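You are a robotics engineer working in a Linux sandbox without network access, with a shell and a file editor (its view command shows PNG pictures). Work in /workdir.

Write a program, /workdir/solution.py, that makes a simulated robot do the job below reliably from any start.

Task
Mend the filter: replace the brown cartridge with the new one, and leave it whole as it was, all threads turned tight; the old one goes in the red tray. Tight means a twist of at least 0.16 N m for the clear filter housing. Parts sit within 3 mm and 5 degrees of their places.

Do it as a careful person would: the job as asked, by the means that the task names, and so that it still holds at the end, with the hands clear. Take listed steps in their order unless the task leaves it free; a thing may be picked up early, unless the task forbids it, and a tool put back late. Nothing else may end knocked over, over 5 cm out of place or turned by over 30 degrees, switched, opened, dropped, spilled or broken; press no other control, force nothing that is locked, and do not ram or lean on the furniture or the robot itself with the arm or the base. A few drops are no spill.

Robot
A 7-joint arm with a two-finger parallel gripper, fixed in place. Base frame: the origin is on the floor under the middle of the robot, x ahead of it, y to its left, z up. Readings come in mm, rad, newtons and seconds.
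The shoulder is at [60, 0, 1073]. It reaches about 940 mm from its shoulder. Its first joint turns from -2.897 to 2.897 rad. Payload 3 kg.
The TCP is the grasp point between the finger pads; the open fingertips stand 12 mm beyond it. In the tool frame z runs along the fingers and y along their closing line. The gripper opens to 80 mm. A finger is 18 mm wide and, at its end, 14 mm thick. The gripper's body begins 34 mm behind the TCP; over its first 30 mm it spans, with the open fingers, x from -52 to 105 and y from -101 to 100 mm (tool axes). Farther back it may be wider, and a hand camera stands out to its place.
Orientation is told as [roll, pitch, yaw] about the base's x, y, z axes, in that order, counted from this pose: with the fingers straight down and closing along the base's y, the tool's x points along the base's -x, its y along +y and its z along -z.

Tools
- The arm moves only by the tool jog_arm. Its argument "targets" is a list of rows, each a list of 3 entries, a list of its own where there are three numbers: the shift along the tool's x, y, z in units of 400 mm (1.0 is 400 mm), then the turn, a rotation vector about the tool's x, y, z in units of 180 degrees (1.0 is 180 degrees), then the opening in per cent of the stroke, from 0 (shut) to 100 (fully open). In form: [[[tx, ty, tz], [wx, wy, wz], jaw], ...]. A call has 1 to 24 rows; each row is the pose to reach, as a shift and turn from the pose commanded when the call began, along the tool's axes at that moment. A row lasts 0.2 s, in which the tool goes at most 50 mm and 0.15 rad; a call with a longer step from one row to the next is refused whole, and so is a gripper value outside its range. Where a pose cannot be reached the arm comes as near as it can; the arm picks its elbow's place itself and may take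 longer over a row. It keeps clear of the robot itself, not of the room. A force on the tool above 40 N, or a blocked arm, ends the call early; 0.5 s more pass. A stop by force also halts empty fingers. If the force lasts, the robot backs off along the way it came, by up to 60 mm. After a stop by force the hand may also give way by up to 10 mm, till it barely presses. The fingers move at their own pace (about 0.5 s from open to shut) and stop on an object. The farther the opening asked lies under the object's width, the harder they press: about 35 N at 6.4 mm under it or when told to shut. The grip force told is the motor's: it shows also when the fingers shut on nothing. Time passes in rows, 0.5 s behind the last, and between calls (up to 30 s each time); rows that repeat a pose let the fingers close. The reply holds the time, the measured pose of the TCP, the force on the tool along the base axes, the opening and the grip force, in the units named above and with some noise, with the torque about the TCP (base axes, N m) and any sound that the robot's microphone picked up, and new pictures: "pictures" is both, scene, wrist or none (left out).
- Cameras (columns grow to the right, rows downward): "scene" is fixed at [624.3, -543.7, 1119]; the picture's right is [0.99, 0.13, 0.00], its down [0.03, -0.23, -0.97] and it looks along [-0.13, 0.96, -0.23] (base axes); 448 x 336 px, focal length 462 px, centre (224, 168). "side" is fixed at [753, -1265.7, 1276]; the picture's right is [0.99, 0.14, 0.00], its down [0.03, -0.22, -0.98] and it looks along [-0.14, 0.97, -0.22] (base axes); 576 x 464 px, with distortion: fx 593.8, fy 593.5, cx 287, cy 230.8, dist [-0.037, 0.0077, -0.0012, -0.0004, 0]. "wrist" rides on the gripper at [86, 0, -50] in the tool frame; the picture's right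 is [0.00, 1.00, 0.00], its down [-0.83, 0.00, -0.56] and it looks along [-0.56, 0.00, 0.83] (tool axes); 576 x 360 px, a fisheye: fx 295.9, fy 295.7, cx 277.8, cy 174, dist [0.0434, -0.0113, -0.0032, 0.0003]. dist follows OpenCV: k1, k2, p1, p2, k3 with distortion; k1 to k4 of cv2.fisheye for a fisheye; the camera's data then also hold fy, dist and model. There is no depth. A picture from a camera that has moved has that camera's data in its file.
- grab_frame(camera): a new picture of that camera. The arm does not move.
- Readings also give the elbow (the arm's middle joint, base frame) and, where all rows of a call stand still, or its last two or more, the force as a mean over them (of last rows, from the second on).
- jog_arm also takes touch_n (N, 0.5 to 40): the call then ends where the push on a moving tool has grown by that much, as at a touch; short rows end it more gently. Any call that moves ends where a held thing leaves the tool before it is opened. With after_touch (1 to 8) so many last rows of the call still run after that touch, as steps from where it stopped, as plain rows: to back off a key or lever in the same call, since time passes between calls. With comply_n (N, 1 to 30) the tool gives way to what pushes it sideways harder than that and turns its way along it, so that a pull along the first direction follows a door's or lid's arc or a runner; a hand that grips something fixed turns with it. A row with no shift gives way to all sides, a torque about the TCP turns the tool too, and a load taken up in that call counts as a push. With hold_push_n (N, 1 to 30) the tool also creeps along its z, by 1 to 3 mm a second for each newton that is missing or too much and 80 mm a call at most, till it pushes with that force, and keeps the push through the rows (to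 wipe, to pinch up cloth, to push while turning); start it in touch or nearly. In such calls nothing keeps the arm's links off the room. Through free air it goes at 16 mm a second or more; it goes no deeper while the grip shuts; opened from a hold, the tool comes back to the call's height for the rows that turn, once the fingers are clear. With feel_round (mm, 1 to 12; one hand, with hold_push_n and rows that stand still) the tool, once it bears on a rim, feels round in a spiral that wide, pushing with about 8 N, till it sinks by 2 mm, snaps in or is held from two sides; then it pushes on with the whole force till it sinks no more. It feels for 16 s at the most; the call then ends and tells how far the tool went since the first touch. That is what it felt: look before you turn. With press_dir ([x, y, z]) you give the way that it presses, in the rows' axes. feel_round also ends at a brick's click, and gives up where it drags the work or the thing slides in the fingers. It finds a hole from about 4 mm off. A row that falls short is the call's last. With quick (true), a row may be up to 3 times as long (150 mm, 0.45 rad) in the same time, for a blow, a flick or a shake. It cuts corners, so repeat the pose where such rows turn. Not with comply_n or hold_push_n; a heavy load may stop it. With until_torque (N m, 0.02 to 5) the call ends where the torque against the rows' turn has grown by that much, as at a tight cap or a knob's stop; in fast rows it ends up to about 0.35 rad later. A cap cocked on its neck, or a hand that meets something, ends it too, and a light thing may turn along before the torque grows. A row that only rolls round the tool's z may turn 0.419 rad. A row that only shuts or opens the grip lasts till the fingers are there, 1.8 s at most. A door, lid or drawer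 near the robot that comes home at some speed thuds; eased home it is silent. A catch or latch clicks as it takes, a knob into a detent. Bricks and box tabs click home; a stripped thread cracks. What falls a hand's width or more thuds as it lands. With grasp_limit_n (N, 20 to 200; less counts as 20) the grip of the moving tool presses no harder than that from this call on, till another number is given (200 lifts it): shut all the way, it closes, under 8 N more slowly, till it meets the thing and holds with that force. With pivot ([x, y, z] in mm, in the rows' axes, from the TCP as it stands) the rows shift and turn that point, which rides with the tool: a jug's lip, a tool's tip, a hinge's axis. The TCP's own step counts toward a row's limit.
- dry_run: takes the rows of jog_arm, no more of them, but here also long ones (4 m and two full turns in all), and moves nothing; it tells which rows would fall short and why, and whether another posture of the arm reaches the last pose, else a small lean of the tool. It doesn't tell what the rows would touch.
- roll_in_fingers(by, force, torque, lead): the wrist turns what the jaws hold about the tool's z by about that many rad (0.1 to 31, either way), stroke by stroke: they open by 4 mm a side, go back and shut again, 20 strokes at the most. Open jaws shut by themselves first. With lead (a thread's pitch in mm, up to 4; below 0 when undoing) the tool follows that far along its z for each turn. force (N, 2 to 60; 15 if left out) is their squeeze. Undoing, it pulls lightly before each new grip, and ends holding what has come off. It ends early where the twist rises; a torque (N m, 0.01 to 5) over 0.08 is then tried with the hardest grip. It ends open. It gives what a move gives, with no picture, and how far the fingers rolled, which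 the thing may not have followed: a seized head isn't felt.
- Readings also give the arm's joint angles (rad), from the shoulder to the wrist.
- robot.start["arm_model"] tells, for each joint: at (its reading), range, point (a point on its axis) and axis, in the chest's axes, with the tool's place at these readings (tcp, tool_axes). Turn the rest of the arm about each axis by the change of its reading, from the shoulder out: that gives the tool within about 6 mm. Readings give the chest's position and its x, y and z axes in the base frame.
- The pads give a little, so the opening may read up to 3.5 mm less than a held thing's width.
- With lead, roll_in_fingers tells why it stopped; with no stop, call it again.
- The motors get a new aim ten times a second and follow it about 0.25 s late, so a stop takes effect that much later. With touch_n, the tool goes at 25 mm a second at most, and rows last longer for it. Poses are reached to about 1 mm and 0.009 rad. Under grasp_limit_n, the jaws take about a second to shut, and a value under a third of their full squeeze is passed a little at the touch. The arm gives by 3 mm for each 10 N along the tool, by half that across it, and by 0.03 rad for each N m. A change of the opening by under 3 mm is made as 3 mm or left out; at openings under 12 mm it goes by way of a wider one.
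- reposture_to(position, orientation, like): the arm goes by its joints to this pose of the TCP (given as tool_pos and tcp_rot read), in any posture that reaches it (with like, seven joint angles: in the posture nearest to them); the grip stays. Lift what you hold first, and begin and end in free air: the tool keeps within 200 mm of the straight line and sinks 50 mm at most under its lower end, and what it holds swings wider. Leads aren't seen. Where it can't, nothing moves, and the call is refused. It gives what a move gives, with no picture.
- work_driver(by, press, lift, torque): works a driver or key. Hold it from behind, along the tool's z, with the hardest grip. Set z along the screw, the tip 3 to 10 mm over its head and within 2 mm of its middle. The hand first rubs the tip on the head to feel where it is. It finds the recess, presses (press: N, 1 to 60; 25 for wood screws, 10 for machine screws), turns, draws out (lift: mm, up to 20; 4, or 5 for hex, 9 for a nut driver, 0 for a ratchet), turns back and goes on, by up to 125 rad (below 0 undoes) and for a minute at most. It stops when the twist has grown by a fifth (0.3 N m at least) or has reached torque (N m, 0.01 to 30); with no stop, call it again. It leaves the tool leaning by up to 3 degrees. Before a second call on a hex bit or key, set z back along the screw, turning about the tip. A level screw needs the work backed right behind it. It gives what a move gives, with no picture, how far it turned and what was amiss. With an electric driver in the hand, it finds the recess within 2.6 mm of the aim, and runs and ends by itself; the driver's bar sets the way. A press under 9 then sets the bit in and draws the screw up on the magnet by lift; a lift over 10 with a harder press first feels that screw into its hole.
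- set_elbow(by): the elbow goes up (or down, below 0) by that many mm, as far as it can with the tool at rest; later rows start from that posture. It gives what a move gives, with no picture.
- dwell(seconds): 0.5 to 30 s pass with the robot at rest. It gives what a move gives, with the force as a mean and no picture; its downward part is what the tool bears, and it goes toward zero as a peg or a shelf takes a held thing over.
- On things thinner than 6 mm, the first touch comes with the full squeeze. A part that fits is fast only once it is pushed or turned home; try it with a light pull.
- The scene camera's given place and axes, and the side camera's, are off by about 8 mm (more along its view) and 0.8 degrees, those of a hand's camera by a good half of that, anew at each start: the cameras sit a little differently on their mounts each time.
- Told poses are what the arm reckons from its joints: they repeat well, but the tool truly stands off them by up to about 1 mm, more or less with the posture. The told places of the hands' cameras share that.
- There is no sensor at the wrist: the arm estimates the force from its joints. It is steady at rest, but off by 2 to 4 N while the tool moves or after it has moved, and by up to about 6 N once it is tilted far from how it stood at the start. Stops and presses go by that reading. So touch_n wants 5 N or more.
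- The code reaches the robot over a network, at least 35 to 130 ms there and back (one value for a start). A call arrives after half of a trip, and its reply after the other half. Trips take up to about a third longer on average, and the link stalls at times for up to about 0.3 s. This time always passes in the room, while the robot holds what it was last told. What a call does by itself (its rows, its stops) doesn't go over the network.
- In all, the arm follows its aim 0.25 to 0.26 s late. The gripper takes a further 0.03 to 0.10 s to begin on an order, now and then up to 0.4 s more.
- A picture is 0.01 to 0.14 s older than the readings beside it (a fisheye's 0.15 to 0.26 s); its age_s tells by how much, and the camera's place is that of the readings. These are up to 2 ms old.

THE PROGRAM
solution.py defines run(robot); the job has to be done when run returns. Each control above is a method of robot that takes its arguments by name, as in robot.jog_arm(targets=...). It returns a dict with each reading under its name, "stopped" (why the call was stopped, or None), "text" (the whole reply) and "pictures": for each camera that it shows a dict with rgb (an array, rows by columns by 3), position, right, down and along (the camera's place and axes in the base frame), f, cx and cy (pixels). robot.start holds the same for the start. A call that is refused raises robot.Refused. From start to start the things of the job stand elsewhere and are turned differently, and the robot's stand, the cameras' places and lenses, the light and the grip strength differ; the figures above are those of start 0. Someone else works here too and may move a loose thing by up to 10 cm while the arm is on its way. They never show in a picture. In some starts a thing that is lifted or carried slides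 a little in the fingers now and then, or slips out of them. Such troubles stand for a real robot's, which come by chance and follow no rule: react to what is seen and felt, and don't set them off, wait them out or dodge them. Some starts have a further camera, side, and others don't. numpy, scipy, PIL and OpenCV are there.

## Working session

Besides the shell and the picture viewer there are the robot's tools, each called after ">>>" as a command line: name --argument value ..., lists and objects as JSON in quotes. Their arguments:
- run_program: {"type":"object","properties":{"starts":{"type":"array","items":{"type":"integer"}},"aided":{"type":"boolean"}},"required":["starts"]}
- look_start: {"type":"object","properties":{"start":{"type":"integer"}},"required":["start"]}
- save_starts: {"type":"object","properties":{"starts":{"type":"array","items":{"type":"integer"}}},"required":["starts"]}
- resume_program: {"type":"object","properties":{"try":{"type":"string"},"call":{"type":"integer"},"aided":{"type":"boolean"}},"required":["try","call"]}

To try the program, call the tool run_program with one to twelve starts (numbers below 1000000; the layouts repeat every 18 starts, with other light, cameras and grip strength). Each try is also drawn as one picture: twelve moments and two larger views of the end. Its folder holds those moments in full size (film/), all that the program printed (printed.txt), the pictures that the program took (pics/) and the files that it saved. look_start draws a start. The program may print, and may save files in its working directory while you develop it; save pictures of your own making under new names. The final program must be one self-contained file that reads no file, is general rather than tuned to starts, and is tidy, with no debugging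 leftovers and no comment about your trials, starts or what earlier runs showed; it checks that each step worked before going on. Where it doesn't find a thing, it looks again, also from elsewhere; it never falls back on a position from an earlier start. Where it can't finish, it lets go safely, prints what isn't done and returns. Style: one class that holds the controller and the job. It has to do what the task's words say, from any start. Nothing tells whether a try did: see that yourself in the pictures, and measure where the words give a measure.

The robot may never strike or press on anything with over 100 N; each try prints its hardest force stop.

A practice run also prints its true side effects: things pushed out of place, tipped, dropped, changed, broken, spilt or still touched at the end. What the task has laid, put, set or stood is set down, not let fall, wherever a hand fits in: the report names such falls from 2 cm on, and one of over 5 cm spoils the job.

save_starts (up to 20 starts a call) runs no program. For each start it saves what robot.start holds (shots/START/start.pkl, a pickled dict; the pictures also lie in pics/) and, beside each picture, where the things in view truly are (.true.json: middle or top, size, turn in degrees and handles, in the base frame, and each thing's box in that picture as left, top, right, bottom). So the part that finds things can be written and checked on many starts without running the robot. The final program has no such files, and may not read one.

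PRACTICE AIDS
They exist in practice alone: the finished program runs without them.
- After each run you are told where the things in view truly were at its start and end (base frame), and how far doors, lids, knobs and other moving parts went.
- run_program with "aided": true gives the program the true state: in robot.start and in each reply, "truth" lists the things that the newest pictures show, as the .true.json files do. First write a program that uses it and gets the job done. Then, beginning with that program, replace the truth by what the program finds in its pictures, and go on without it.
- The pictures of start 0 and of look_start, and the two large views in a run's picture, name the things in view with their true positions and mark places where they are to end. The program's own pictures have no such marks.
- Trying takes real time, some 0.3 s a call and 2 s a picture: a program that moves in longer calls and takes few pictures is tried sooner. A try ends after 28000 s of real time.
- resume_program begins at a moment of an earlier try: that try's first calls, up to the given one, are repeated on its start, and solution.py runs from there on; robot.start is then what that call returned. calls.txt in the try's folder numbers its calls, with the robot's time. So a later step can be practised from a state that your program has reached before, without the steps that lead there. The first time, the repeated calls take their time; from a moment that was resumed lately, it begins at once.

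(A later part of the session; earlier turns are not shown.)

```bash
cd /workdir && sed -n 1,380p src/e_robot.py
```

```text
# ---------------------------------------------------------------- the robot and its job

class Setback(Exception):
    """A step did not work out. The job goes on from whatever a new look shows."""


class FilterMender:
    def __init__(self, robot):
        self.robot, self.reading = robot, robot.start
        self.aim = self.measured()  # the best guess at the commanded position and rotation
        self.opening = 80.0
        self.cast, self.mount = (0.0, 0.0), np.zeros(6)
        self.things, self.edges, self.spout = {}, None, None
        self.held = None  # in the tool's axes
        self.ends_unknown = set()
        self.engaged = THREAD  # how far the housing is screwed on
        self.calibrated = self.unsure = self.tight = False
        self.setbacks = 0  # since the last part was handled as meant
        self.chance = np.random.default_rng(0)

    # ------------------------------------------------------------ moving

    def measured(self):
        rotation = Rotation.from_euler("xyz", self.reading["tcp_rot"]).as_matrix() @ np.diag([-1.0, 1.0, -1.0])
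        return np.array(self.reading["tool_pos"], float), rotation

    def pose(self):
        position, rotation = self.aim
        rough = bearing(position) - self.reading["joint angles"][6]
        heading = rough + wrapped(heading_of(rotation[:, 1]) - np.pi / 2 - rough)
        return np.array([*position, heading, np.arctan2(rotation[:, 2] @ flat(heading), -rotation[2, 2])])

    def jog(self, shifts, turns, **options):
        """Runs rows given in mm and rad along the tool's axes. Returns whether the robot stopped them."""
        rows = [[(shift / 400).tolist(), (turn / np.pi).tolist(), self.opening / 0.8] for shift, turn in zip(shifts, turns)]
        self.reading = self.robot.jog_arm(targets=rows, **options)
        stopped = self.reading["stopped"]
        (position, rotation), (aimed_position, aimed_rotation) = self.measured(), self.aim
        lag = aimed_position + aimed_rotation @ shifts[-1] - position
        twist = (Rotation.from_matrix(rotation.T @ aimed_rotation) * Rotation.from_rotvec(turns[-1])).as_rotvec()
        self.aim = position, rotation
        if self.held and not self.grips(self.held.name):
            name, self.held = self.held.name, None
            self.things.pop(name)
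            raise Setback(f"the {name} slipped out of the fingers")
        if stopped and (not options or "left the tool" in stopped):
            raise Setback(stopped)
        if stopped or "hold_push_n" in options:
            return True
        if np.linalg.norm(lag) > 12 or np.linalg.norm(twist) > 0.1:
            raise Setback("the arm fell short of a pose")
        self.aim = (position + 0.6 * np.clip(lag, -1, 1),
                    rotation @ Rotation.from_rotvec(0.6 * np.clip(twist, -0.008, 0.008)).as_matrix())
        return False

    def stay(self, rows, **options):
        self.jog(np.zeros((rows, 3)), np.zeros((rows, 3)), **options)

    def set_opening(self, opening):
        self.opening = opening
        self.stay(3)

    def grips(self, name):
        return -7 < self.reading["grip_width"] - 2 * SHAPES[name][0].radius < 2

    def move(self, *goals, step=None, **options):
        """Goes straight from goal to goal, gently with a load. Returns whether a touch ended it."""
        poses, start = [], self.pose()
        for goal in goals:
            if abs(goal - start).max() > 1e-6:
                poses += [*path(start, goal, step or (12.0 if self.held else 36.0)), goal]
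            start = goal
        for first in range(0, len(poses), 22):
            rows, (position, rotation) = within_reach(np.array(poses[first:first + 22])), self.aim
            turns = Rotation.from_matrix(rotation.T @ rotation_of(rows)).as_rotvec()
            if self.jog((rows[:, :3] - position) @ rotation, turns, **options):
                return True
        return False

    def rise_to(self, height):
        """Takes the empty hand straight up, and bends the elbow again if it has come to be straight."""
        self.move(self.pose() + max(height - self.pose()[2], 0) * RISE)
        if self.reading["joint angles"][3] < 0.6:
            heading = float(bearing(self.pose()))
            self.reading = self.robot.reposture_to(position=(SHOULDER + 480 * flat(heading) + 50 * UP).tolist(),
                                                   orientation=[0, 0, heading], like=[heading, 0, 0, 2.1, 0, 1.1, 0])
            self.aim = self.measured()

    def travel(self, goal):
        """Goes up, across and down to a pose; with a load, no higher than the things on the way call for."""
        start = self.pose()
        way = np.vstack([start, path(start, goal, 12)])
        way[:, 2] = min(start[2], goal[2]) if self.held else max(min(start[2], goal[2]), self.level() + 195)
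        for _ in range(40):
            low = self.clearance(within_reach(way), self.opening, self.held) < (CLEARANCE if self.held else 15)
            if not low.any():
                break
            way[low, 2] += 8
        way[[0, -1], 2] = np.maximum(way[[0, -1], 2], [start[2], goal[2]])
        heights = np.minimum(np.maximum.accumulate(way[:, 2]), np.maximum.accumulate(way[::-1, 2])[::-1])
        corners = [(0, heights[0])]
        for i in np.flatnonzero(np.diff(heights)):
            at = i + (heights[i + 1] < heights[i])
            corners += [(at, heights[i]), (at, heights[i + 1])]
        corners.append((-1, heights[-1]))
        self.move(*[way[i] + (height - way[i, 2]) * RISE for i, height in corners], goal)

    def turn(self, angle, step, pull=0.0, **options):
        """Rolls the hand along the housing's thread, tightening above 0, and `pull` mm higher than the thread leads
        it. Returns how far it got."""
        before = self.pose()[3]
        angles = np.append(np.linspace(0, angle, int(abs(angle) / step) + 2)[1:], angle)[:, None]
        self.jog((LEAD * angles - pull) * UP, angles * UP, **options)
        turned = before - self.pose()[3]
        self.engaged += turned
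        self.centre_foot()
        return turned

    def centre_foot(self):
        """Shut jaws centre the hand on the cap: corrects the foot's place along their line."""
        position, rotation = self.measured()
        line, foot = rotation[:, 1] * (1, 1, 0), self.things["foot"]
        foot.base += line * (line @ (position - foot.base))

    # ------------------------------------------------------------ the room

    def level(self):
        return self.things["mat"].base[2]

    def ground(self, points):
        """The height of what a thing would rest on."""
        heights = self.level() - MAT_THICKNESS * (beyond(self.things["mat"], points) > 0)
        if "tray" in self.things:
            tray = self.things["tray"]
            heights = np.where(beyond(tray, points) < 0, tray.base[2] - TRAY_DEPTH, heights)
        if "foot" in self.things:
            foot = self.things["foot"].base
            on_foot = np.linalg.norm((points - foot)[..., :2], axis=-1) < FOOT_TOP.radius
            heights = np.where(on_foot, foot[2] + FOOT_TOP.high, heights)
        return heights

    def margin(self, points):
        """How far points lie inside the table's edge."""
        return -(points[..., :2] @ self.edges[:, :2].T + self.edges[:, 2]).max(-1)

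    def spots(self, centre, radius, step):
        points = grid(centre, radius, step).reshape(-1, 3)
        points[:, 2] = self.ground(points)
        return points[self.margin(points) > 35]

    def others(self, *names):
        """The things that stand about, besides those named and the one held."""
        skipped = (*names, "mat", self.held and self.held.name)
        return [item for item in self.things.values() if item.name not in skipped]

    def obstacles(self, *names):
        points = [surface_of(item) for item in self.others(*names)]
        if "foot" in self.things and self.spout is not None:
            points += [self.things["foot"].base + self.spout + height * UP for height in (3, -15, -33)]
        return np.concatenate(points) if points else np.array([SHOULDER])

    def clearance(self, poses, opening, held=None, but=()):
        """For each pose, how far the hand and what it holds stay from the ground and from all things `but` those."""
        rotations, obstacles = rotation_of(poses), self.obstacles(*but)
        gaps = [hand_gaps(poses, opening, obstacles)]
        if held:
            local = (obstacles - poses[:, None, :3]) @ rotations
            middles, slants = poses[:, 2] + rotations[:, 2] @ middle_of(held), abs(rotations[:, 2] @ held.axis)
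            sag = half_length(held.shape) * slants + held.shape[0].radius * np.sqrt(np.maximum(1 - slants ** 2, 0))
            gaps += [distance_to(held, local).min(1), middles - sag - self.level()]
        for low, high in hand_boxes(opening):
            corners = np.array([[x, y, high[2]] for x in (low[0], high[0]) for y in (-high[1], high[1])])
            corners = poses[:, None, :3] + corners @ rotations.transpose(0, 2, 1)
            gaps.append(2 * (corners[..., 2] - self.ground(corners)).min(1))
        return np.min(gaps, 0)

    def cost(self, poses, name, absent=None):
        """How ill poses serve to take or leave the thing named, were `absent` not there; infinite where they won't do.
        After setbacks, chance has a say, so that the same try isn't made over and over."""
        costs = np.maximum(strain(poses), strain(poses + 80 * RISE))
        possible = np.isfinite(costs)
        if possible.any():
            costs[possible] += crowding(self.clearance(poses[possible], OPENING[name], but=(name, absent)))
        return costs + max(self.setbacks - 1, 0) * self.chance.random(len(poses))

    def seat(self, name):
        """A part as it sits on the foot."""
        undone = (THREAD - np.clip(self.engaged, 0, THREAD)) * LEAD if name == HOUSING else 0.0
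        return thing(name, self.things["foot"].base + (SEAT[name] + undone) * UP)

    def seated(self, name):
        if name not in self.things or "foot" not in self.things:
            return False
        item = self.things[name]
        return item.axis[2] > 0.99 and np.linalg.norm(item.base - self.seat(name).base) < 6

    def binned(self):
        if OLD not in self.things or "tray" not in self.things:
            return False
        old, tray = self.things[OLD], self.things["tray"]
        ends = np.array([old.base, 2 * middle_of(old) - old.base])
        return beyond(tray, ends).max() < 0 and ends[:, 2].min() < tray.base[2] + 5

    def loose_parts(self, name):
        """The parts, besides the one named, that stand about and have yet to be taken."""
        return [part for part in self.others(name)
                if part.name in SEAT and not (self.seated(part.name) or part.name == OLD and self.binned())]

    # ------------------------------------------------------------ looking

    def view(self, picture):
        view = view_of(picture, self.cast, self.mount)
        mask_hand(view, *self.measured(), self.reading["grip_width"])
        return view

    def look(self):
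        self.stay(1)
        return self.view(self.robot.grab_frame(camera="wrist")["pictures"]["wrist"])

    def viewpoint(self, target, distance, heading, lean):
        """The pose that comes nearest to seeing a point from `distance`, leaning from straight down towards `heading`."""
        twists = HEADINGS[0] + 0.1, HEADINGS[1] - 0.1
        twist = np.clip(wrapped(heading - bearing(target) - np.mean(twists)) + np.mean(twists), *twists)
        pose = poses_of(target, bearing(target) + twist, lean - 0.42)
        pose[:3] -= distance * (np.sin(lean) * flat(pose[3]) - np.cos(lean) * UP) + rotation_of(pose) @ CAMERA
        for _ in range(30):
            pose = within_reach(pose, STRETCH - 20)
            if self.clearance(pose[None], self.opening)[0] > 30:
                break
            pose[2] += 15
        pose[3] = bearing(pose) + np.clip(pose[3] - bearing(pose), *twists)
        return pose

    def look_from(self, pose):
        self.travel(pose)
        return self.look()

    def survey(self, shift=0.0, distance=480.0):
        """Three views of the table from high up, aimed `shift` along the mat from its middle."""
        mat = self.things["mat"]
        ahead = np.cross(UP, mat.axis)
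        ahead *= np.sign(ahead @ (mat.base - SHOULDER))
        targets = {side: mat.base + (shift + 75 * side) * np.cross(UP, ahead) - 30 * ahead for side in (-1, 0, 1)}
        return [self.look_from(self.viewpoint(target, distance, heading_of(ahead) - side / 2, 0.35))
                for side, target in targets.items()]

    def blockers(self, name):
        """What may hide the thing named."""
        items = self.others(name) + ([in_room(self.held, *self.measured())] if self.held else [])
        return [item for item in items if not isinstance(item.shape, Plate)]

    def note(self, item, views, least):
        """Notes the exact pose of a thing if its likeness is high enough. Returns whether it is."""
        if item.score > least:
            (self.things[item.name],), _ = fit([item], [freedom_of(item, 2.0, 0.02)], views, self.blockers(item.name))
        return item.score > least

    def confirm(self, name, views, least=SEEN_AGAIN):
        """Whether the views show a thing where it is expected."""
        item = self.things[name]
        return self.note(track(item, freedom_of(item, 2.5), views, self.blockers(name)), views, least)

    def locate(self, name, views):
        """Searches the whole table for a thing. Returns whether it is there."""
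        blockers, step = self.blockers(name), 10 if name in SEAT else SHAPES[name].width / 13
        found = [search(name, self.spots(self.things["mat"].base, 620, step), views, blockers)]
        if name in SEAT and not (name == NEW and self.seated(OLD) or name == OLD and self.seated(NEW)):
            found.append(track(self.seat(name), freedom_of(self.seat(name), 1.0), views, blockers))
        seen = self.note(max(found, key=lambda item: item.score), views, SEEN)
        if seen and name in (NEW, HOUSING) and not self.seated(name):
            self.ends_unknown.add(name)
        return seen

    def tell_ends(self, name):
        """Looks at one end of a thing, to learn which way round it is."""
        item, options = self.things[name], []
        for sign in (np.sign(item.axis[2]),) if stands(item) else (-1, 1):
            face = middle_of(item) + sign * half_length(item.shape) * item.axis
            heading = bearing(face) if stands(item) else heading_of(-sign * item.axis)
            for swing in (0.0, -0.5, 0.5):
                pose = self.viewpoint(face, 230, heading + swing, 0.6 if stands(item) else 0.9)
                eye = pose[:3] + rotation_of(pose) @ CAMERA
                hides = any(hidden(face[None], eye, other.shape, other.base, other.axis)[0] for other in self.blockers(name))
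                options.append((strain(pose) + 5 * hides - 4 * sign * unit(eye - face) @ item.axis, sign, pose))
        _, sign, pose = min(options, key=lambda option: option[0])
        view = self.look_from(pose)
        if not self.confirm(name, [view]):
            raise Setback(f"the {name} is not where it was")
        item = self.things[name]
        reach = half_length(item.shape) * item.axis
        if shows_opening(item, middle_of(item) + sign * reach, view) == (sign > 0):
            self.things[name] = thing(name, middle_of(item) + reach, -item.axis)
        self.ends_unknown.discard(name)

    def measure_held(self, view):
        """Measures the held thing anew if the view clearly shows that it has slid or swung in the fingers."""
        position, rotation = self.measured()
        item, (x, y, _) = in_room(self.held, position, rotation), rotation.T
        lever = middle_of(item) - position
        swings = [np.append(np.cross(pivot, lever), np.cross(pivot, item.axis)) for pivot in (y, x)]
        freedom = np.array([[*(-3 * UP), 0, 0, 0], 0.035 * swings[0], 0.012 * swings[1],
                            [*(1.5 * x), 0, 0, 0], [*(0.4 * y), 0, 0, 0]])
        strict, guesses = SimpleNamespace(**{**vars(view), "contrasts": (0.04, 0.6)}), []
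        for amounts in product((0, 2.5, 5), (-6, -3, 0, 3, 6)):
            guesses.append(climb(thing(item.name, *moved(item, freedom[:2], amounts)), freedom, [strict], (5, 4, 3, 2.5)))
            guesses[-1].score -= 0.004 * np.abs(amounts).sum()
        best = max(guesses, key=lambda guess: guess.score)
        if best.score > max(0.58, climb(item, 0.25 * freedom, [strict], (3, 2.5)).score + 0.15):
            (best,), _ = fit([best], [freedom], [view])
            self.held = in_tool(best, position, rotation)

    def follow_foot(self, views):
        """Finds the foot again, and takes the parts that sit on it along."""
        if self.confirm("foot", views, SEEN):
            return
        riders, old = [name for name in SEAT if self.seated(name)], self.things.pop("foot")
        top = search("foot's top", self.spots(old.base, 200, 10), views)
        self.things["foot"] = thing("foot", top.base) if top.score > SEEN_AGAIN else old
        self.things.update({name: self.seat(name) for name in riders})
        self.confirm("foot", views)
        self.spout = spout_of(views, self.things["foot"])

    def find_missing(self):
        """Searches from other sides for the things whose places are still not known."""
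        for shift in (220.0, -220.0):
            missing = [name for name in ("tray", HOUSING, NEW, OLD) if name not in self.things]
            views = self.survey(shift, 420.0) if missing else []
            for name in missing:
                self.locate(name, views)

    def review(self):
        """Looks over the whole table and finds every thing anew."""
        self.set_opening(min(self.reading["grip_width"] + 24, 80.0))
        self.rise_to(self.level() + 215)
        self.opening = 80.0
        views = self.survey(30.0 * (self.setbacks % 3))
        self.follow_foot(views)
        for name in ("tray", HOUSING, NEW, OLD):
            covered = name in (NEW, OLD) and self.seated(name) and self.seated(HOUSING)
            if name in self.things and not covered and not self.confirm(name, views, SEEN):
                del self.things[name]
            if name not in self.things:
                self.locate(name, views)
        self.find_missing()
        self.unsure = False

    def first_views(self):
        """The pictures of the start or, if they have led nowhere, a look around."""
        if not self.setbacks:
            return [self.view(picture) if name == "wrist" else view_of(picture)
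                    for name, picture in self.robot.start["pictures"].items()]
        views, self.opening = [], 80.0
        self.rise_to(SHOULDER[2] + 80)
        for heading in np.linspace(-1.2, 1.2, 5) + self.chance.uniform(-0.3, 0.3):
            self.move(poses_of(SHOULDER + 430 * flat(heading) + 80 * UP, heading, 0.3))
            views.append(self.look())
        return views

    def get_bearings(self):
        """Finds the mat and the things, and measures the table's height and the wrist camera's mount."""
        self.things = {"mat": locate_mat(self.first_views(), SHOULDER, 1100, np.arange(500, 1000, 25))}
        if not self.things["mat"].score:
            raise Setback("the mat is not to be seen")
        views = self.survey()
        mat = locate_mat(views, self.things["mat"].base, 600, self.level() + np.arange(-140, 141, 14))
        self.cast = cast_of(views[1], mat)
        for view in views:
            view.colours = colour_maps(view.tones, self.cast)
        mat = climb(mat, freedom_of(mat, 12, 10), views, (16, 12, 8, 6, 5))
        (mat,), _ = fit([mat], [freedom_of(mat, 12, 20)], views, reaches=(14, 10, 7, 5))
        self.things["mat"] = mat
        self.edges = table_edges(views, mat)
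        self.locate("leaflet", views)
        closed = search("closed filter", self.spots(mat.base, 400, 10), views)
        if closed.score < SEEN:
            raise Setback("the filter is not to be seen")

        self.note_filter(closed)
```

```bash
cd /workdir && sed -n 381,719p src/e_robot.py; cat dev/hook.py dev/fault.py dev/build.sh
```

```text
        above = poses_of(closed.base + 225 * UP, bearing(closed.base), 0.0)
        views += [self.look_from(above + (0, 0, 0, twist, 0)) for twist in (-1.4, 2.8, 0.7)]
        closed = climb(closed, freedom_of(closed, 4, 5), views[3:], (10, 8, 6))
        (closed,), self.mount = fit([closed], [freedom_of(closed, 8, 10)], views, mount=self.mount,
                                    reaches=(14, 12, 10, 8, 6, 4))
        mat.base[2] = closed.base[2] = self.feel_top(closed) - closed.shape[-1].high
        mat = climb(mat, freedom_of(mat, 12, 0.01), views, (16, 12, 8, 6, 4))
        (closed, mat), self.mount = fit([closed, mat], [freedom_of(closed, 4, 0.01), freedom_of(mat, 8, 0.01)], views,
                                        mount=self.mount, reaches=(10, 8, 6, 4, 3, 2))
        self.things = {"mat": mat}
        self.note_filter(closed)
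        self.spout = spout_of(views, self.things["foot"])
        for name in ("leaflet", "tray", NEW):
            self.locate(name, views[:3])
        self.calibrated, self.unsure, self.setbacks = True, False, 0
        self.find_missing()

    def note_filter(self, closed):
        self.things["foot"] = thing("foot", closed.base)
        self.things.update({name: self.seat(name) for name in (OLD, HOUSING)})

    def feel_top(self, item):
        """The height of a thing's top, by a light touch with the fingertips."""
        above = poses_of(item.base + (item.shape[-1].high + FINGER[0][0] + 25) * UP, self.pose()[3], 0.0)
        self.move(above)
        self.set_opening(20.0)
        if not self.move(above - 50 * RISE, step=2.5, touch_n=6):
            raise Setback("the housing's top is not where it was seen")
        height = self.measured()[0][2] - FINGER[0][0]
        self.move(above)
        self.set_opening(80.0)
        return height

    # ------------------------------------------------------------ taking and leaving

    def free_places(self, name, axes, count=40):
        """The best places for a thing to rest with its axis along one of `axes`: near by, on even ground, well clear
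        of the other things, of the hand's way to them and of the table's edge. Each carries its drawback as `score`."""
        item, obstacles, places = self.things[name], self.obstacles(name), []
        half, radius = half_length(item.shape), item.shape[0].radius
        for spot in self.spots(self.things["mat"].base, 390, 20):
            for axis in axes:
                upright = abs(axis[2]) > 0.5
                place = thing(name, spot + (half if upright else radius) * UP - half * axis, axis)
                even = spot[2] <= self.level() and abs(beyond(self.things["mat"], spot)) > (radius if upright else half) + 12
                room, margin = distance_to(place, obstacles).min(), self.margin(spot)
                if even and room > 25 and margin > 70:
                    place.score = (np.linalg.norm((spot - item.base)[:2]) / 150 + 3 * ramp(room, 90, 25) ** 2
                                   + 4 * ramp(margin, 230, 70) ** 2 + (spot[2] < self.level()) / 2 + 3 * ramp(np.linalg.norm(spot - SHOULDER), 800, 900))
                    places.append(place)
        places = best_of(places, count + 120)
        for part in self.loose_parts(name):
            grips = grips_on(part)
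            costs = self.cost(grips, part.name, name)
            grips, costs = grips[np.isfinite(costs)], costs[np.isfinite(costs)]
            for place in places if len(grips) else ():
                place.score += 1.5 * min(costs + crowding(hand_gaps(grips, OPENING[part.name], surface_of(place))))
        return best_of(places, count)

    def best_placing(self, held, goals, heading):
        """Cost, pose and goal of the best way to leave a held thing at one of the goals."""
        best = np.inf, None, None
        for goal in goals:
            if goal.score < best[0]:
                poses = placings(held, goal, headings_for(goal))
                costs = goal.score + self.cost(poses, held.name) + 0.1 * abs(poses[:, 3] - heading)
                if costs.min() < best[0]:
                    best = costs.min(), poses[costs.argmin()], goal
        return best

    def best_grip(self, name, goals):
        """The best pose to take a thing in, so that it can be left at one of the goals; None if there is none."""
        item = self.things[name]
        grips = grips_on(item)
        levers = np.linalg.norm((grips[:, :3] - middle_of(item))[:, :2], axis=1)
        costs, best, tried = self.cost(grips, name) + levers / 80, (np.inf, None), set()
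        for row in np.argsort(costs):
            held = in_tool(item, grips[row, :3], rotation_of(grips[row]))
            way = (*held.axis.round(1), levers[row] > 25)
            if costs[row] < best[0] and way not in tried:
                tried.add(way)
                total = costs[row] + self.best_placing(held, goals, grips[row, 3])[0]
                best = (total, grips[row]) if total < best[0] else best
        return best[1]

    def approach(self, name, planned):
        """Brings the open fingers around a thing, looking on the way that it is still there. The planned grip follows
        what the looks show."""
        self.opening, before = OPENING[name], self.things[name]
        height = (planned[:3] - before.base) @ before.axis
        self.travel(planned + 55 * RISE)
        for _ in range(2 if stands(before) else 1):
            if not self.confirm(name, [self.look()]) or np.linalg.norm(self.things[name].base - before.base) > 12:
                raise Setback(f"the {name} is not where it was")
            now = self.things[name]
            grip = planned + (*(now.base - before.base + height * (now.axis - before.axis)), 0, 0)
            if self.pose()[2] > grip[2] + 10:
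                self.move(grip + 40 * RISE)
            if self.move(grip, step=5, touch_n=9) and self.pose()[2] > grip[2] + 5:
                raise Setback(f"the hand met something on its way to the {name}")

    def close_on(self, name):
        self.set_opening(0.0)
        if not self.grips(name):
            raise Setback(f"the fingers missed the {name}")
        self.held = in_tool(self.things[name], *self.measured())

    def let_go(self):
        self.things[self.held.name] = in_room(self.held, *self.measured())
        opening, self.held = OPENING[self.held.name], None
        self.set_opening(opening)

    def lower(self, goal):
        """Lowers the held thing till it bears on something. Returns how far above its goal it then is."""
        pose = self.pose()
        pose[2] -= in_room(self.held, *self.measured()).base[2] - goal.base[2]
        touched = self.pose()[2] > pose[2] + 10 and self.move(pose + 8 * RISE, step=4, touch_n=7)
        if not (touched or self.move(pose - 24 * RISE, step=1.5, touch_n=6)):
            raise Setback(f"nothing bears the {goal.name} where it should rest")
        return self.measured()[0][2] - pose[2]

    def set_down(self, goal, on_foot):
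        """Sets the held thing down and lets go. Where it bears too early on the foot, it feels round for its way."""
        before, height = np.inf, self.lower(goal)
        while on_foot and SNAG[goal.name] < height < before - 1:
            self.stay(2, hold_push_n=8, feel_round=5, press_dir=(-self.aim[1][2]).tolist())
            before, height = height, self.lower(goal)
        if height > 12:
            raise Setback(f"the {goal.name} does not go down into its place")
        self.let_go()
        self.things[goal.name] = thing(goal.name, goal.base, goal.axis)

    def carry(self, goals, support=None):
        """Brings the held thing to the best of the goals, sets it down there and checks how it stands. `support`
        names the thing that the goals lie on, if that is loose."""
        name = self.held.name
        _, pose, goal = self.best_placing(self.held, goals, self.pose()[3])
        if pose is None:
            raise Setback(f"there is no way to set the {name} down")
        hover = (CLEARANCE + 2 + PASSES_OVER.get((name, support), 0.0)) * RISE
        view = self.look_from(pose + hover)
        self.measure_held(view)
        if support:
            before = self.things[support].base
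            if not self.confirm(support, [view]):
                raise Setback(f"the {support} is not where it was")
            goal = thing(name, goal.base + self.things[support].base - before, goal.axis)
        self.move(placings(self.held, goal, pose[3]) + hover)
        self.set_down(goal, support == "foot")
        self.move(self.pose() + 55 * RISE, step=25)
        if not self.confirm(name, [self.look()]):
            raise Setback(f"the {name} did not stay as it was set down")

    def bring(self, name, goals, support=None):
        """Takes a thing to one of the goals. Returns False if no single grip can do that."""
        grip = self.best_grip(name, goals)
        if grip is None:
            return False
        self.approach(name, grip)
        self.close_on(name)
        self.carry(goals, support)
        self.setbacks = 0
        return True

    def stand_up(self, name):
        """Stands a thing on its open end; where one grip can't, lays it down first so that the next can."""
        if self.bring(name, self.free_places(name, [UP])):
            return
        places = self.free_places(name, flat(bearing(self.things[name].base) + np.pi + np.array([-0.8, 0, 0.8])), 150)
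        for place in places:
            headings = headings_for(place)
            place.score += self.cost(grip_on(place, headings, -0.7 * flat(headings) @ place.axis), name).min()
        if not (self.bring(name, best_of(places, 25)) or self.make_room(name)):
            raise Setback(f"the {name} lies where the hand can't take it")

    def make_room(self, name):
        """Moves a loose part out of the hand's way to the one named. Returns False if there is none to move."""
        grips = grips_on(self.things[name])
        return any(self.bring(part.name, self.free_places(part.name, [part.axis])) for part in self.loose_parts(name)
                   if self.cost(grips, name, part.name).min() < np.inf == self.cost(grips, name).min())

    def free_hand(self):
        """Sets the held thing down: at a free place nearby, or else right where it is. It is then looked for anew."""
        name = self.held.name
        self.things[name] = in_room(self.held, *self.measured())
        if not (name == HOUSING and self.seated(name)):
            with suppress(Setback, self.robot.Refused):
                self.carry(self.free_places(name, [UP, -UP, *flat(self.pose()[3] + np.array([0, np.pi]))], 100))
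        if self.held:
            pose = self.pose()
            self.move(pose - (pose[2] - self.level()) * RISE, step=3, touch_n=6)
            self.let_go()
        self.things.pop(name, None)

    # ------------------------------------------------------------ the thread

    def grip_cap(self, twist):
        """Grips the cap of the housing on the foot, with the wrist at `twist`."""
        self.things[HOUSING] = self.seat(HOUSING)
        grip = grip_on(self.things[HOUSING], bearing(self.things["foot"].base) + twist, 0.0)
        if np.linalg.norm(grip[:3] - self.pose()[:3]) > 6:
            self.approach(HOUSING, grip)
        else:
            angles = np.linspace(0, self.pose()[3] - grip[3], 12)[1:, None]
            self.jog(0 * angles * UP, angles * UP)
        self.move(grip)
        self.close_on(HOUSING)
        self.centre_foot()

    def comes_off(self):
        """Pulls lightly on the gripped housing. Returns whether it comes free of the thread."""
        free = self.pose() + 15 * RISE
        for _ in range(3):
            height = self.pose()[2]
            if not self.move(free, step=1.5, touch_n=7):
                self.engaged = 0.0
                return True
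            if self.pose()[2] < height + 2:
                break
        return False

    def take_housing_off(self):
        """Unscrews the housing and stands it aside. It is turned back only while the thread holds it, and with a light
        pull once it is slack, because at the thread's very start it would take the foot along."""
        places = self.free_places(HOUSING, [UP])
        self.grip_cap(-1.0)
        for strokes in range(10):
            if self.comes_off():
                self.carry(places)
                self.setbacks = 0
                return
            if strokes:
                self.let_go()
                self.grip_cap(-1.0)
            self.turn(-STROKE, 0.3, pull=1.5 * (self.engaged < THREAD - 1))
        self.let_go()
        raise Setback("the housing does not come off")

    def tighten(self, twists):
        """One stroke: a free run as far as the thread is known to be slack, then small steps that add their twists to
        the list. Returns whether the housing is tight."""
        free_run = min(STROKE, THREAD - 0.8 - self.engaged)
        turned = self.turn(free_run, 0.2, until_torque=0.4) if free_run > 0.1 else 0.0
        for _ in range(int((STROKE - turned) / 0.03) if turned < STROKE - 0.1 else 0):
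            self.turn(0.03, 0.04)
            twists.append(self.reading["ft_torque"][2])
            if twists[-1] > HARD_STOP or np.mean(twists[-8:]) > SEAL_TWIST:
                return True
        return False

    def screw_housing_on(self):
        """Turns the housing tight. Checks that the thread takes, and that the housing ends all the way down."""
        twists, firm = [0.0] * 8, False
        while not firm and self.engaged < THREAD + STROKE:
            self.grip_cap(3.0)
            firm = self.tighten(twists)
            if self.engaged < 1.5 * STROKE and self.comes_off():
                self.set_down(self.seat(HOUSING), True)
                raise Setback("the thread did not take")
            self.let_go()
        self.move(self.pose() + 45 * RISE, step=25)
        closed = thing("closed filter", self.things["foot"].base)
        self.tight = firm and self.feel_top(closed) < closed.base[2] + closed.shape[-1].high + 2
        if not self.tight:
            self.take_housing_off()
            raise Setback("the housing did not go down tight")
        self.unsure = True

    # ------------------------------------------------------------ the job

    def bin_old(self):
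        tray, (half, radius) = self.things["tray"], (half_length(SHAPES[OLD]), SHAPES[OLD][0].radius)
        floor = tray.base - TRAY_DEPTH * UP
        goals = [thing(OLD, floor), thing(OLD, floor + 2 * half * UP, -UP)]
        goals += [thing(OLD, floor + radius * UP - half * axis, axis, 0.5)
                  for axis in flat(heading_of(tray.axis) + np.pi / 4 + np.arange(4) * np.pi / 2)]
        if not self.bring(OLD, goals, "tray"):
            self.stand_up(OLD)

    def fit_part(self, name):
        if self.things[name].axis[2] < 0.97 or not self.bring(name, [self.seat(name)], "foot"):
            self.stand_up(name)

    def next_step(self):
        """Does what comes next. Returns False when nothing more can be done."""
        found = set(self.things)
        if self.held:
            self.free_hand()
        elif not self.calibrated:
            self.get_bearings()
        elif self.unsure:
            self.review()
        elif self.ends_unknown & found:
            self.tell_ends(min(self.ends_unknown & found))
        elif self.seated(OLD) and NEW in found and self.things[NEW].axis[2] < 0.97:
            self.stand_up(NEW)
        elif self.seated(HOUSING) and not self.seated(NEW):
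            if not {NEW, "tray"} <= found:
                return False
            self.take_housing_off()
        elif {OLD, "tray"} <= found and not self.binned():
            self.bin_old()
        elif NEW in found and not self.seated(NEW) and not self.seated(OLD):
            self.fit_part(NEW)
        elif HOUSING in found and self.seated(NEW) and not self.seated(HOUSING):
            self.fit_part(HOUSING)
        elif self.seated(HOUSING) and not self.tight:
            self.screw_housing_on()
        else:
            return False
        return True

    def withdraw(self):
        """Lets go safely and takes the hand clear of the things."""
        try:
            if self.held:
                self.free_hand()
            self.set_opening(80.0)
            self.rise_to(SHOULDER[2])
        except (Setback, self.robot.Refused) as setback:
            print(f"The hand could not be taken clear: {setback}.")

    def mend(self):
        for _ in range(80):
            try:
                if self.setbacks > 6 or not self.next_step():
                    break
            except (Setback, self.robot.Refused) as setback:
                print(f"Setback: {setback}.")
                self.setbacks, self.unsure = self.setbacks + 1, True
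        self.withdraw()
        results = {"put the brown cartridge in the tray": self.binned(), "fit the new cartridge": self.seated(NEW),
                   "screw the housing on tight": self.tight and self.seated(HOUSING)}
        undone = [part for part, done in results.items() if not done]
        print(f"Not done: {'; '.join(undone)}." if undone else "The filter is mended.")


def run(robot):
    FilterMender(robot).mend()


# ======== dev logging
import pickle, time, traceback
np.set_printoptions(precision=2, suppress=True, linewidth=200)
LOG = []
LINES = []
def P(*a):
    LINES.append(' '.join(str(x) for x in a))
class Spy:
    def __init__(s, robot):
        s.r = robot; s.start = robot.start; s.Refused = robot.Refused; s.n = 0; s.last = robot.start; s.truth = {}
    def __getattr__(s, k):
        f = getattr(s.r, k)
        def g(**kw):
            r = f(**kw); s.n += 1
            for t in r.get('truth', []):
                if 'centre' in t: s.truth[t['name']] = t
            if k == 'grab_frame':
                LOG.append(dict(pictures=r['pictures'], truth=r.get('truth', []), n=s.n, arm={q: s.last[q] for q in ('tool_pos', 'tcp_rot', 'grip_width')}, cast=s.m.cast, mount=s.m.mount.copy(), edges=s.m.edges, held=s.m.held and (s.m.held.name, s.m.held.base, s.m.held.axis), things={q: (i.base.copy(), i.axis.copy()) for q, i in s.m.things.items()}))
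                P('  #%d pic %d' % (s.n, len(LOG) - 1))
            elif k == 'dry_run':
                P('  #%d dry' % s.n, {q: v for q, v in r.items() if q != 'truth'})
            else:
                s.last = r
                o = {q: v for q, v in kw.items() if q != 'targets'}
                P('  #%d t%.1f n%d' % (s.n, r['clock'], len(kw.get('targets', []))), o or '', r['tool_pos'], r['tcp_rot'], 'F', r['contact_force'], 'Tz', r['ft_torque'][2], 'w', r['grip_width'], 'q7 %.2f' % r['joint angles'][6], (r['stopped'] or '')[:(200 if 'feel_round' in kw else 60)], r.get('heard') or '')
            return r
        return g
def desc(i):
    return '%s %s %s %.2f' % (i.name, middle_of(i), i.axis, i.score) if i else 'None'
_track = track
def track(item, *a, **k):
    r = _track(item, *a, **k); track.last = r; return r
class Dev(FilterMender):
    def tru(s, name):
        for k, t in s.robot.truth.items():
            if name.split()[0] in k and 'centre' in t: return 'true %s tilt %s yaw %s' % (t['centre'], t.get('tilt'), t.get('yaw'))
        return ''
    def note(s, item, views, least):
        ok = super().note(item, views, least)
        P('   note', ok, 'p%d' % (len(LOG) - 1), desc(s.things.get(item.name) if ok else item), s.tru(item.name)); return ok
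    def measure_held(s, view):
        b = s.held; super().measure_held(view)
        P('   held', 'p%d' % (len(LOG) - 1), b.name, b.base, b.axis, '->', s.held.base, s.held.axis, middle_of(in_room(s.held, *s.measured())), s.tru(b.name))
    def feel_top(s, item):
        h = super().feel_top(item); P('   top', h, 'seen', item.base[2] + 161); return h
    def lower(s, goal):
        h = super().lower(goal); P('   lowered %.1f' % h); return h
def _trace(k):
    def g(s, *a, **kw):
        P('>', k, *[round(x, 2) if isinstance(x, float) else x for x in a if isinstance(x, (str, float))], 'cpu %.0f' % time.process_time())
        r = getattr(FilterMender, k)(s, *a, **kw)
        if k == 'get_bearings': P('   mount', s.mount[:3], np.degrees(s.mount[3:]), 'foot', s.things['foot'].base, s.tru('housing'))
        if k == 'tell_ends': P('   ends', desc(s.things[a[0]]), s.tru(a[0]))
        return r
    setattr(Dev, k, g)
for _k in ('get_bearings', 'stand_up', 'take_housing_off', 'bin_old', 'fit_part', 'screw_housing_on', 'review', 'approach', 'carry', 'tell_ends', 'free_hand', 'locate'):
    _trace(_k)
_print = print
def print(*a):
    P('!!', *a); _print(*a)
def run(robot):
    spy = Spy(robot); m = Dev(spy); spy.m = m
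    try:
        m.mend()
    except Exception:
        P(traceback.format_exc()); _print(traceback.format_exc()[-700:])
    open('trace.txt', 'w').write('\n'.join(LINES) + '\n')
    pickle.dump(LOG, open('log.pkl', 'wb'))
    _print('END t=%.0f calls=%d pics=%d cpu=%.0f' % (spy.last['clock'], spy.n, len(LOG), time.process_time()))


# ======== dev fault injection
class Faulty(Dev):
    def __init__(s, robot):
        super().__init__(robot)
        rng = np.random.default_rng(int(np.asarray(robot.start['pictures']['wrist']['rgb']).sum()))
        s.rng = rng
        kind = KINDS[rng.integers(len(KINDS))]
        s.fault = (kind, int(rng.integers(5, 34 if 'housing' in kind else 22))); s.rows = 0; s.phase = None
        print('FAULT', s.fault)
    def take_housing_off(s):
        s.phase = 'housing off'; s.shift(HOUSING, 'filter'); return super().take_housing_off()
    def bin_old(s):
        s.phase = 'old'; s.shift('tray', 'tray'); return super().bin_old()
    def fit_part(s, name):
        s.phase = 'new' if name == NEW else 'housing on'
        s.shift(name, name); s.shift('foot', 'foot ' + name); return super().fit_part(name)
    def shift(s, name, key):
        if s.fault and s.fault[0] == 'move ' + key:
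            s.fault = None; d = s.rng.uniform(40, 100) * flat(s.rng.uniform(0, 6.28))
            names = [name] if 'f' not in key[0] else ['foot'] + [n for n in SEAT if s.seated(n)]
            for n in names: s.things[n].base = s.things[n].base + d
            print('SHIFTED', names, d)
    def jog(s, shifts, turns, **o):
        if s.fault and s.fault[0] == s.phase and s.held and not o and np.abs(shifts[-1]).max() > 8:
            s.rows += len(shifts)
            if s.rows > s.fault[1]:
                k = max(1, len(shifts) - (s.rows - s.fault[1])); s.fault = None
                super().jog(shifts[:k], turns[:k])
                print('DROP', s.held.name, in_room(s.held, *s.measured()).base - s.things['foot'].base)
                s.robot.jog_arm(targets=[[[0, 0, 0], [0, 0, 0], 100]] * 3)
                s.stay(4)
        return super().jog(shifts, turns, **o)
Dev = Faulty
#!/bin/sh
cd /workdir
cat src/a_head.py src/b_vision.py src/c_find.py src/d_plan.py src/e_robot.py > solution.py
[ "$1" = final ] || cat dev/hook.py >> solution.py
python3 -c "import ast;ast.parse(open('/workdir/solution.py').read())"
```

```bash
cd /workdir && dev/build.sh && grep -n -B7 -A1 "left the tool" runs/026_start121/trace.txt | cut -c1-230 | head -120; cat runs/026_start121/printed.txt | head -40
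```

```text
270-   note True p39 new cartridge [519.24 583.69 758.72] [-0.5  -0.86  0.02] 1.00 true [521.0, 584.0, 758.0] tilt 90 yaw 150.0
271-  #190 t364.9 n2  [505.2, 559.0, 802.5] [0.002, 0.601, -2.101] F [0.9, 1.1, 1.7] Tz -0.12 w 63.8 q7 -2.39  
272-  #191 t367.4 n10 {'touch_n': 9} [504.9, 560.2, 762.7] [0.002, 0.601, -2.101] F [0.5, 0.3, 2.1] Tz 0.04 w 63.8 q7 -2.31  
273-  #192 t368.8 n3  [504.8, 560.2, 762.8] [0.002, 0.601, -2.101] F [0.4, 0.3, 2.5] Tz 0.03 w 38.0 q7 -2.31  
274-> carry cpu 64
275-  #193 t374.0 n22  [504.1, 565.2, 826.5] [-0.005, 0.198, -2.876] F [1.4, 0.2, -2.4] Tz 0.08 w 38.0 q7 -2.09  
276-  #194 t379.0 n22  [501.1, 574.7, 850.5] [0.006, -0.483, 2.063] F [1.0, -0.1, -1.2] Tz -0.06 w 38.0 q7 -1.41  
277:  #195 t379.9 n11  [500.2, 576.7, 849.9] [-0.005, -0.62, 1.806] F [0.8, 1.7, 1.2] Tz 0.07 w 0.0 q7 -1.35 stopped in row 3: the held thing left the tool; the commande 
278-!! Setback: the new cartridge slipped out of the fingers.
--
350-  #242 pic 51
351-   note True p51 new cartridge [527.99 575.87 759.13] [-0.63 -0.77  0.01] 1.00 true [530.0, 576.0, 758.0] tilt 90 yaw 141.0
352-  #243 t465.4 n2  [510.0, 554.8, 802.6] [0.004, 0.602, -2.257] F [-0.5, -1.1, 0.1] Tz -0.07 w 64.0 q7 -1.97  
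353-  #244 t467.9 n10 {'touch_n': 9} [510.4, 554.4, 762.5] [0.004, 0.602, -2.257] F [1.1, 0.0, 0.6] Tz -0.08 w 64.0 q7 -1.80  
354-  #245 t469.3 n3  [510.6, 554.3, 762.6] [0.004, 0.602, -2.255] F [1.0, -0.5, 1.3] Tz -0.12 w 38.0 q7 -1.80  
355-> carry cpu 81
356-  #246 t474.5 n22  [507.6, 562.1, 826.3] [0.0, 0.164, -3.058] F [1.1, 0.2, -1.4] Tz 0.01 w 38.0 q7 -1.92  
357:  #247 t477.0 n22  [505.0, 567.2, 834.8] [0.002, -0.138, 2.676] F [1.4, -0.3, 0.0] Tz 0.07 w 0.0 q7 -1.64 stopped in row 9: the held thing left the tool; the commande 
358-!! Setback: the new cartridge slipped out of the fingers.
--
445-  #302 t587.9 n1  [472.8, 571.6, 817.3] [0.002, 0.604, 2.915] F [1.2, -0.2, -3.0] Tz 0.08 w 63.8 q7 -1.13  
446-  #303 pic 67
447-   note True p67 new cartridge [505.   564.64 758.99] [-0.97  0.23  0.02] 0.97 true [507.0, 564.0, 758.0] tilt 90 yaw 77.0
448-  #304 t589.0 n2  [474.4, 572.8, 802.7] [-0.004, 0.597, 2.911] F [-1.3, -0.6, -1.8] Tz -0.01 w 63.8 q7 -1.12  
449-  #305 t591.6 n10 {'touch_n': 9} [474.2, 571.9, 762.3] [-0.002, 0.597, 2.913] F [0.1, -0.1, -2.4] Tz 0.13 w 63.8 q7 -1.08  
450-  #306 t593.0 n3  [474.3, 572.0, 762.5] [-0.002, 0.597, 2.913] F [0.1, -0.1, -2.0] Tz 0.11 w 38.5 q7 -1.08  
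451-> carry cpu 110
452:  #307 t598.0 n22  [489.3, 568.6, 826.9] [0.001, 0.112, 2.351] F [-0.8, -0.2, -0.7] Tz 0.0 w 0.0 q7 -1.12 stopped in row 22: the held thing left the tool; the command 
453-!! Setback: the new cartridge slipped out of the fingers.
--
503-  #338 t662.1 n1  [448.1, 596.4, 816.2] [-0.002, 0.801, 2.473] F [0.4, -0.1, -2.9] Tz -0.1 w 63.8 q7 -0.92  
504-  #339 pic 76
505-   note True p76 new cartridge [472.94 577.05 758.93] [-0.78  0.62  0.02] 1.00 true [475.0, 576.0, 758.0] tilt 90 yaw 51.0
506-  #340 t663.2 n2  [448.4, 596.3, 802.1] [-0.002, 0.801, 2.473] F [-2.3, 0.1, -2.1] Tz 0.23 w 63.8 q7 -0.91  
507-  #341 t665.6 n9 {'touch_n': 9} [448.4, 596.8, 762.5] [-0.002, 0.801, 2.473] F [-0.8, -0.7, -2.6] Tz 0.14 w 63.8 q7 -0.89  
508-  #342 t667.0 n3  [448.3, 596.9, 762.7] [-0.002, 0.799, 2.473] F [-0.8, 0.0, -3.3] Tz 0.08 w 38.6 q7 -0.89  
509-> carry cpu 126
510:  #343 t669.3 n22  [451.8, 594.6, 807.7] [-0.003, 0.695, 2.403] F [-0.4, 0.6, -1.9] Tz 0.1 w 0.0 q7 -0.93 stopped in row 9: the held thing left the tool; the commande 
511-!! Setback: the new cartridge slipped out of the fingers.
FAULT ('housing off', 30)
DROP housing [-67.23  46.04  61.55]
Setback: the housing slipped out of the fingers.
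Setback: the housing is not where it was.
Setback: the housing is not where it was.
Setback: the new cartridge slipped out of the fingers.
Setback: the new cartridge slipped out of the fingers.
Setback: the housing is not where it was.
Setback: the new cartridge slipped out of the fingers.
Setback: the new cartridge slipped out of the fingers.
Setback: the housing is not where it was.
Setback: the housing is not where it was.
Setback: the housing is not where it was.
Setback: the housing is not where it was.
Setback: the fingers missed the housing.
Setback: the fingers missed the housing.
Not done: screw the housing on tight.
END t=1143 calls=598 pics=143 cpu=229
```

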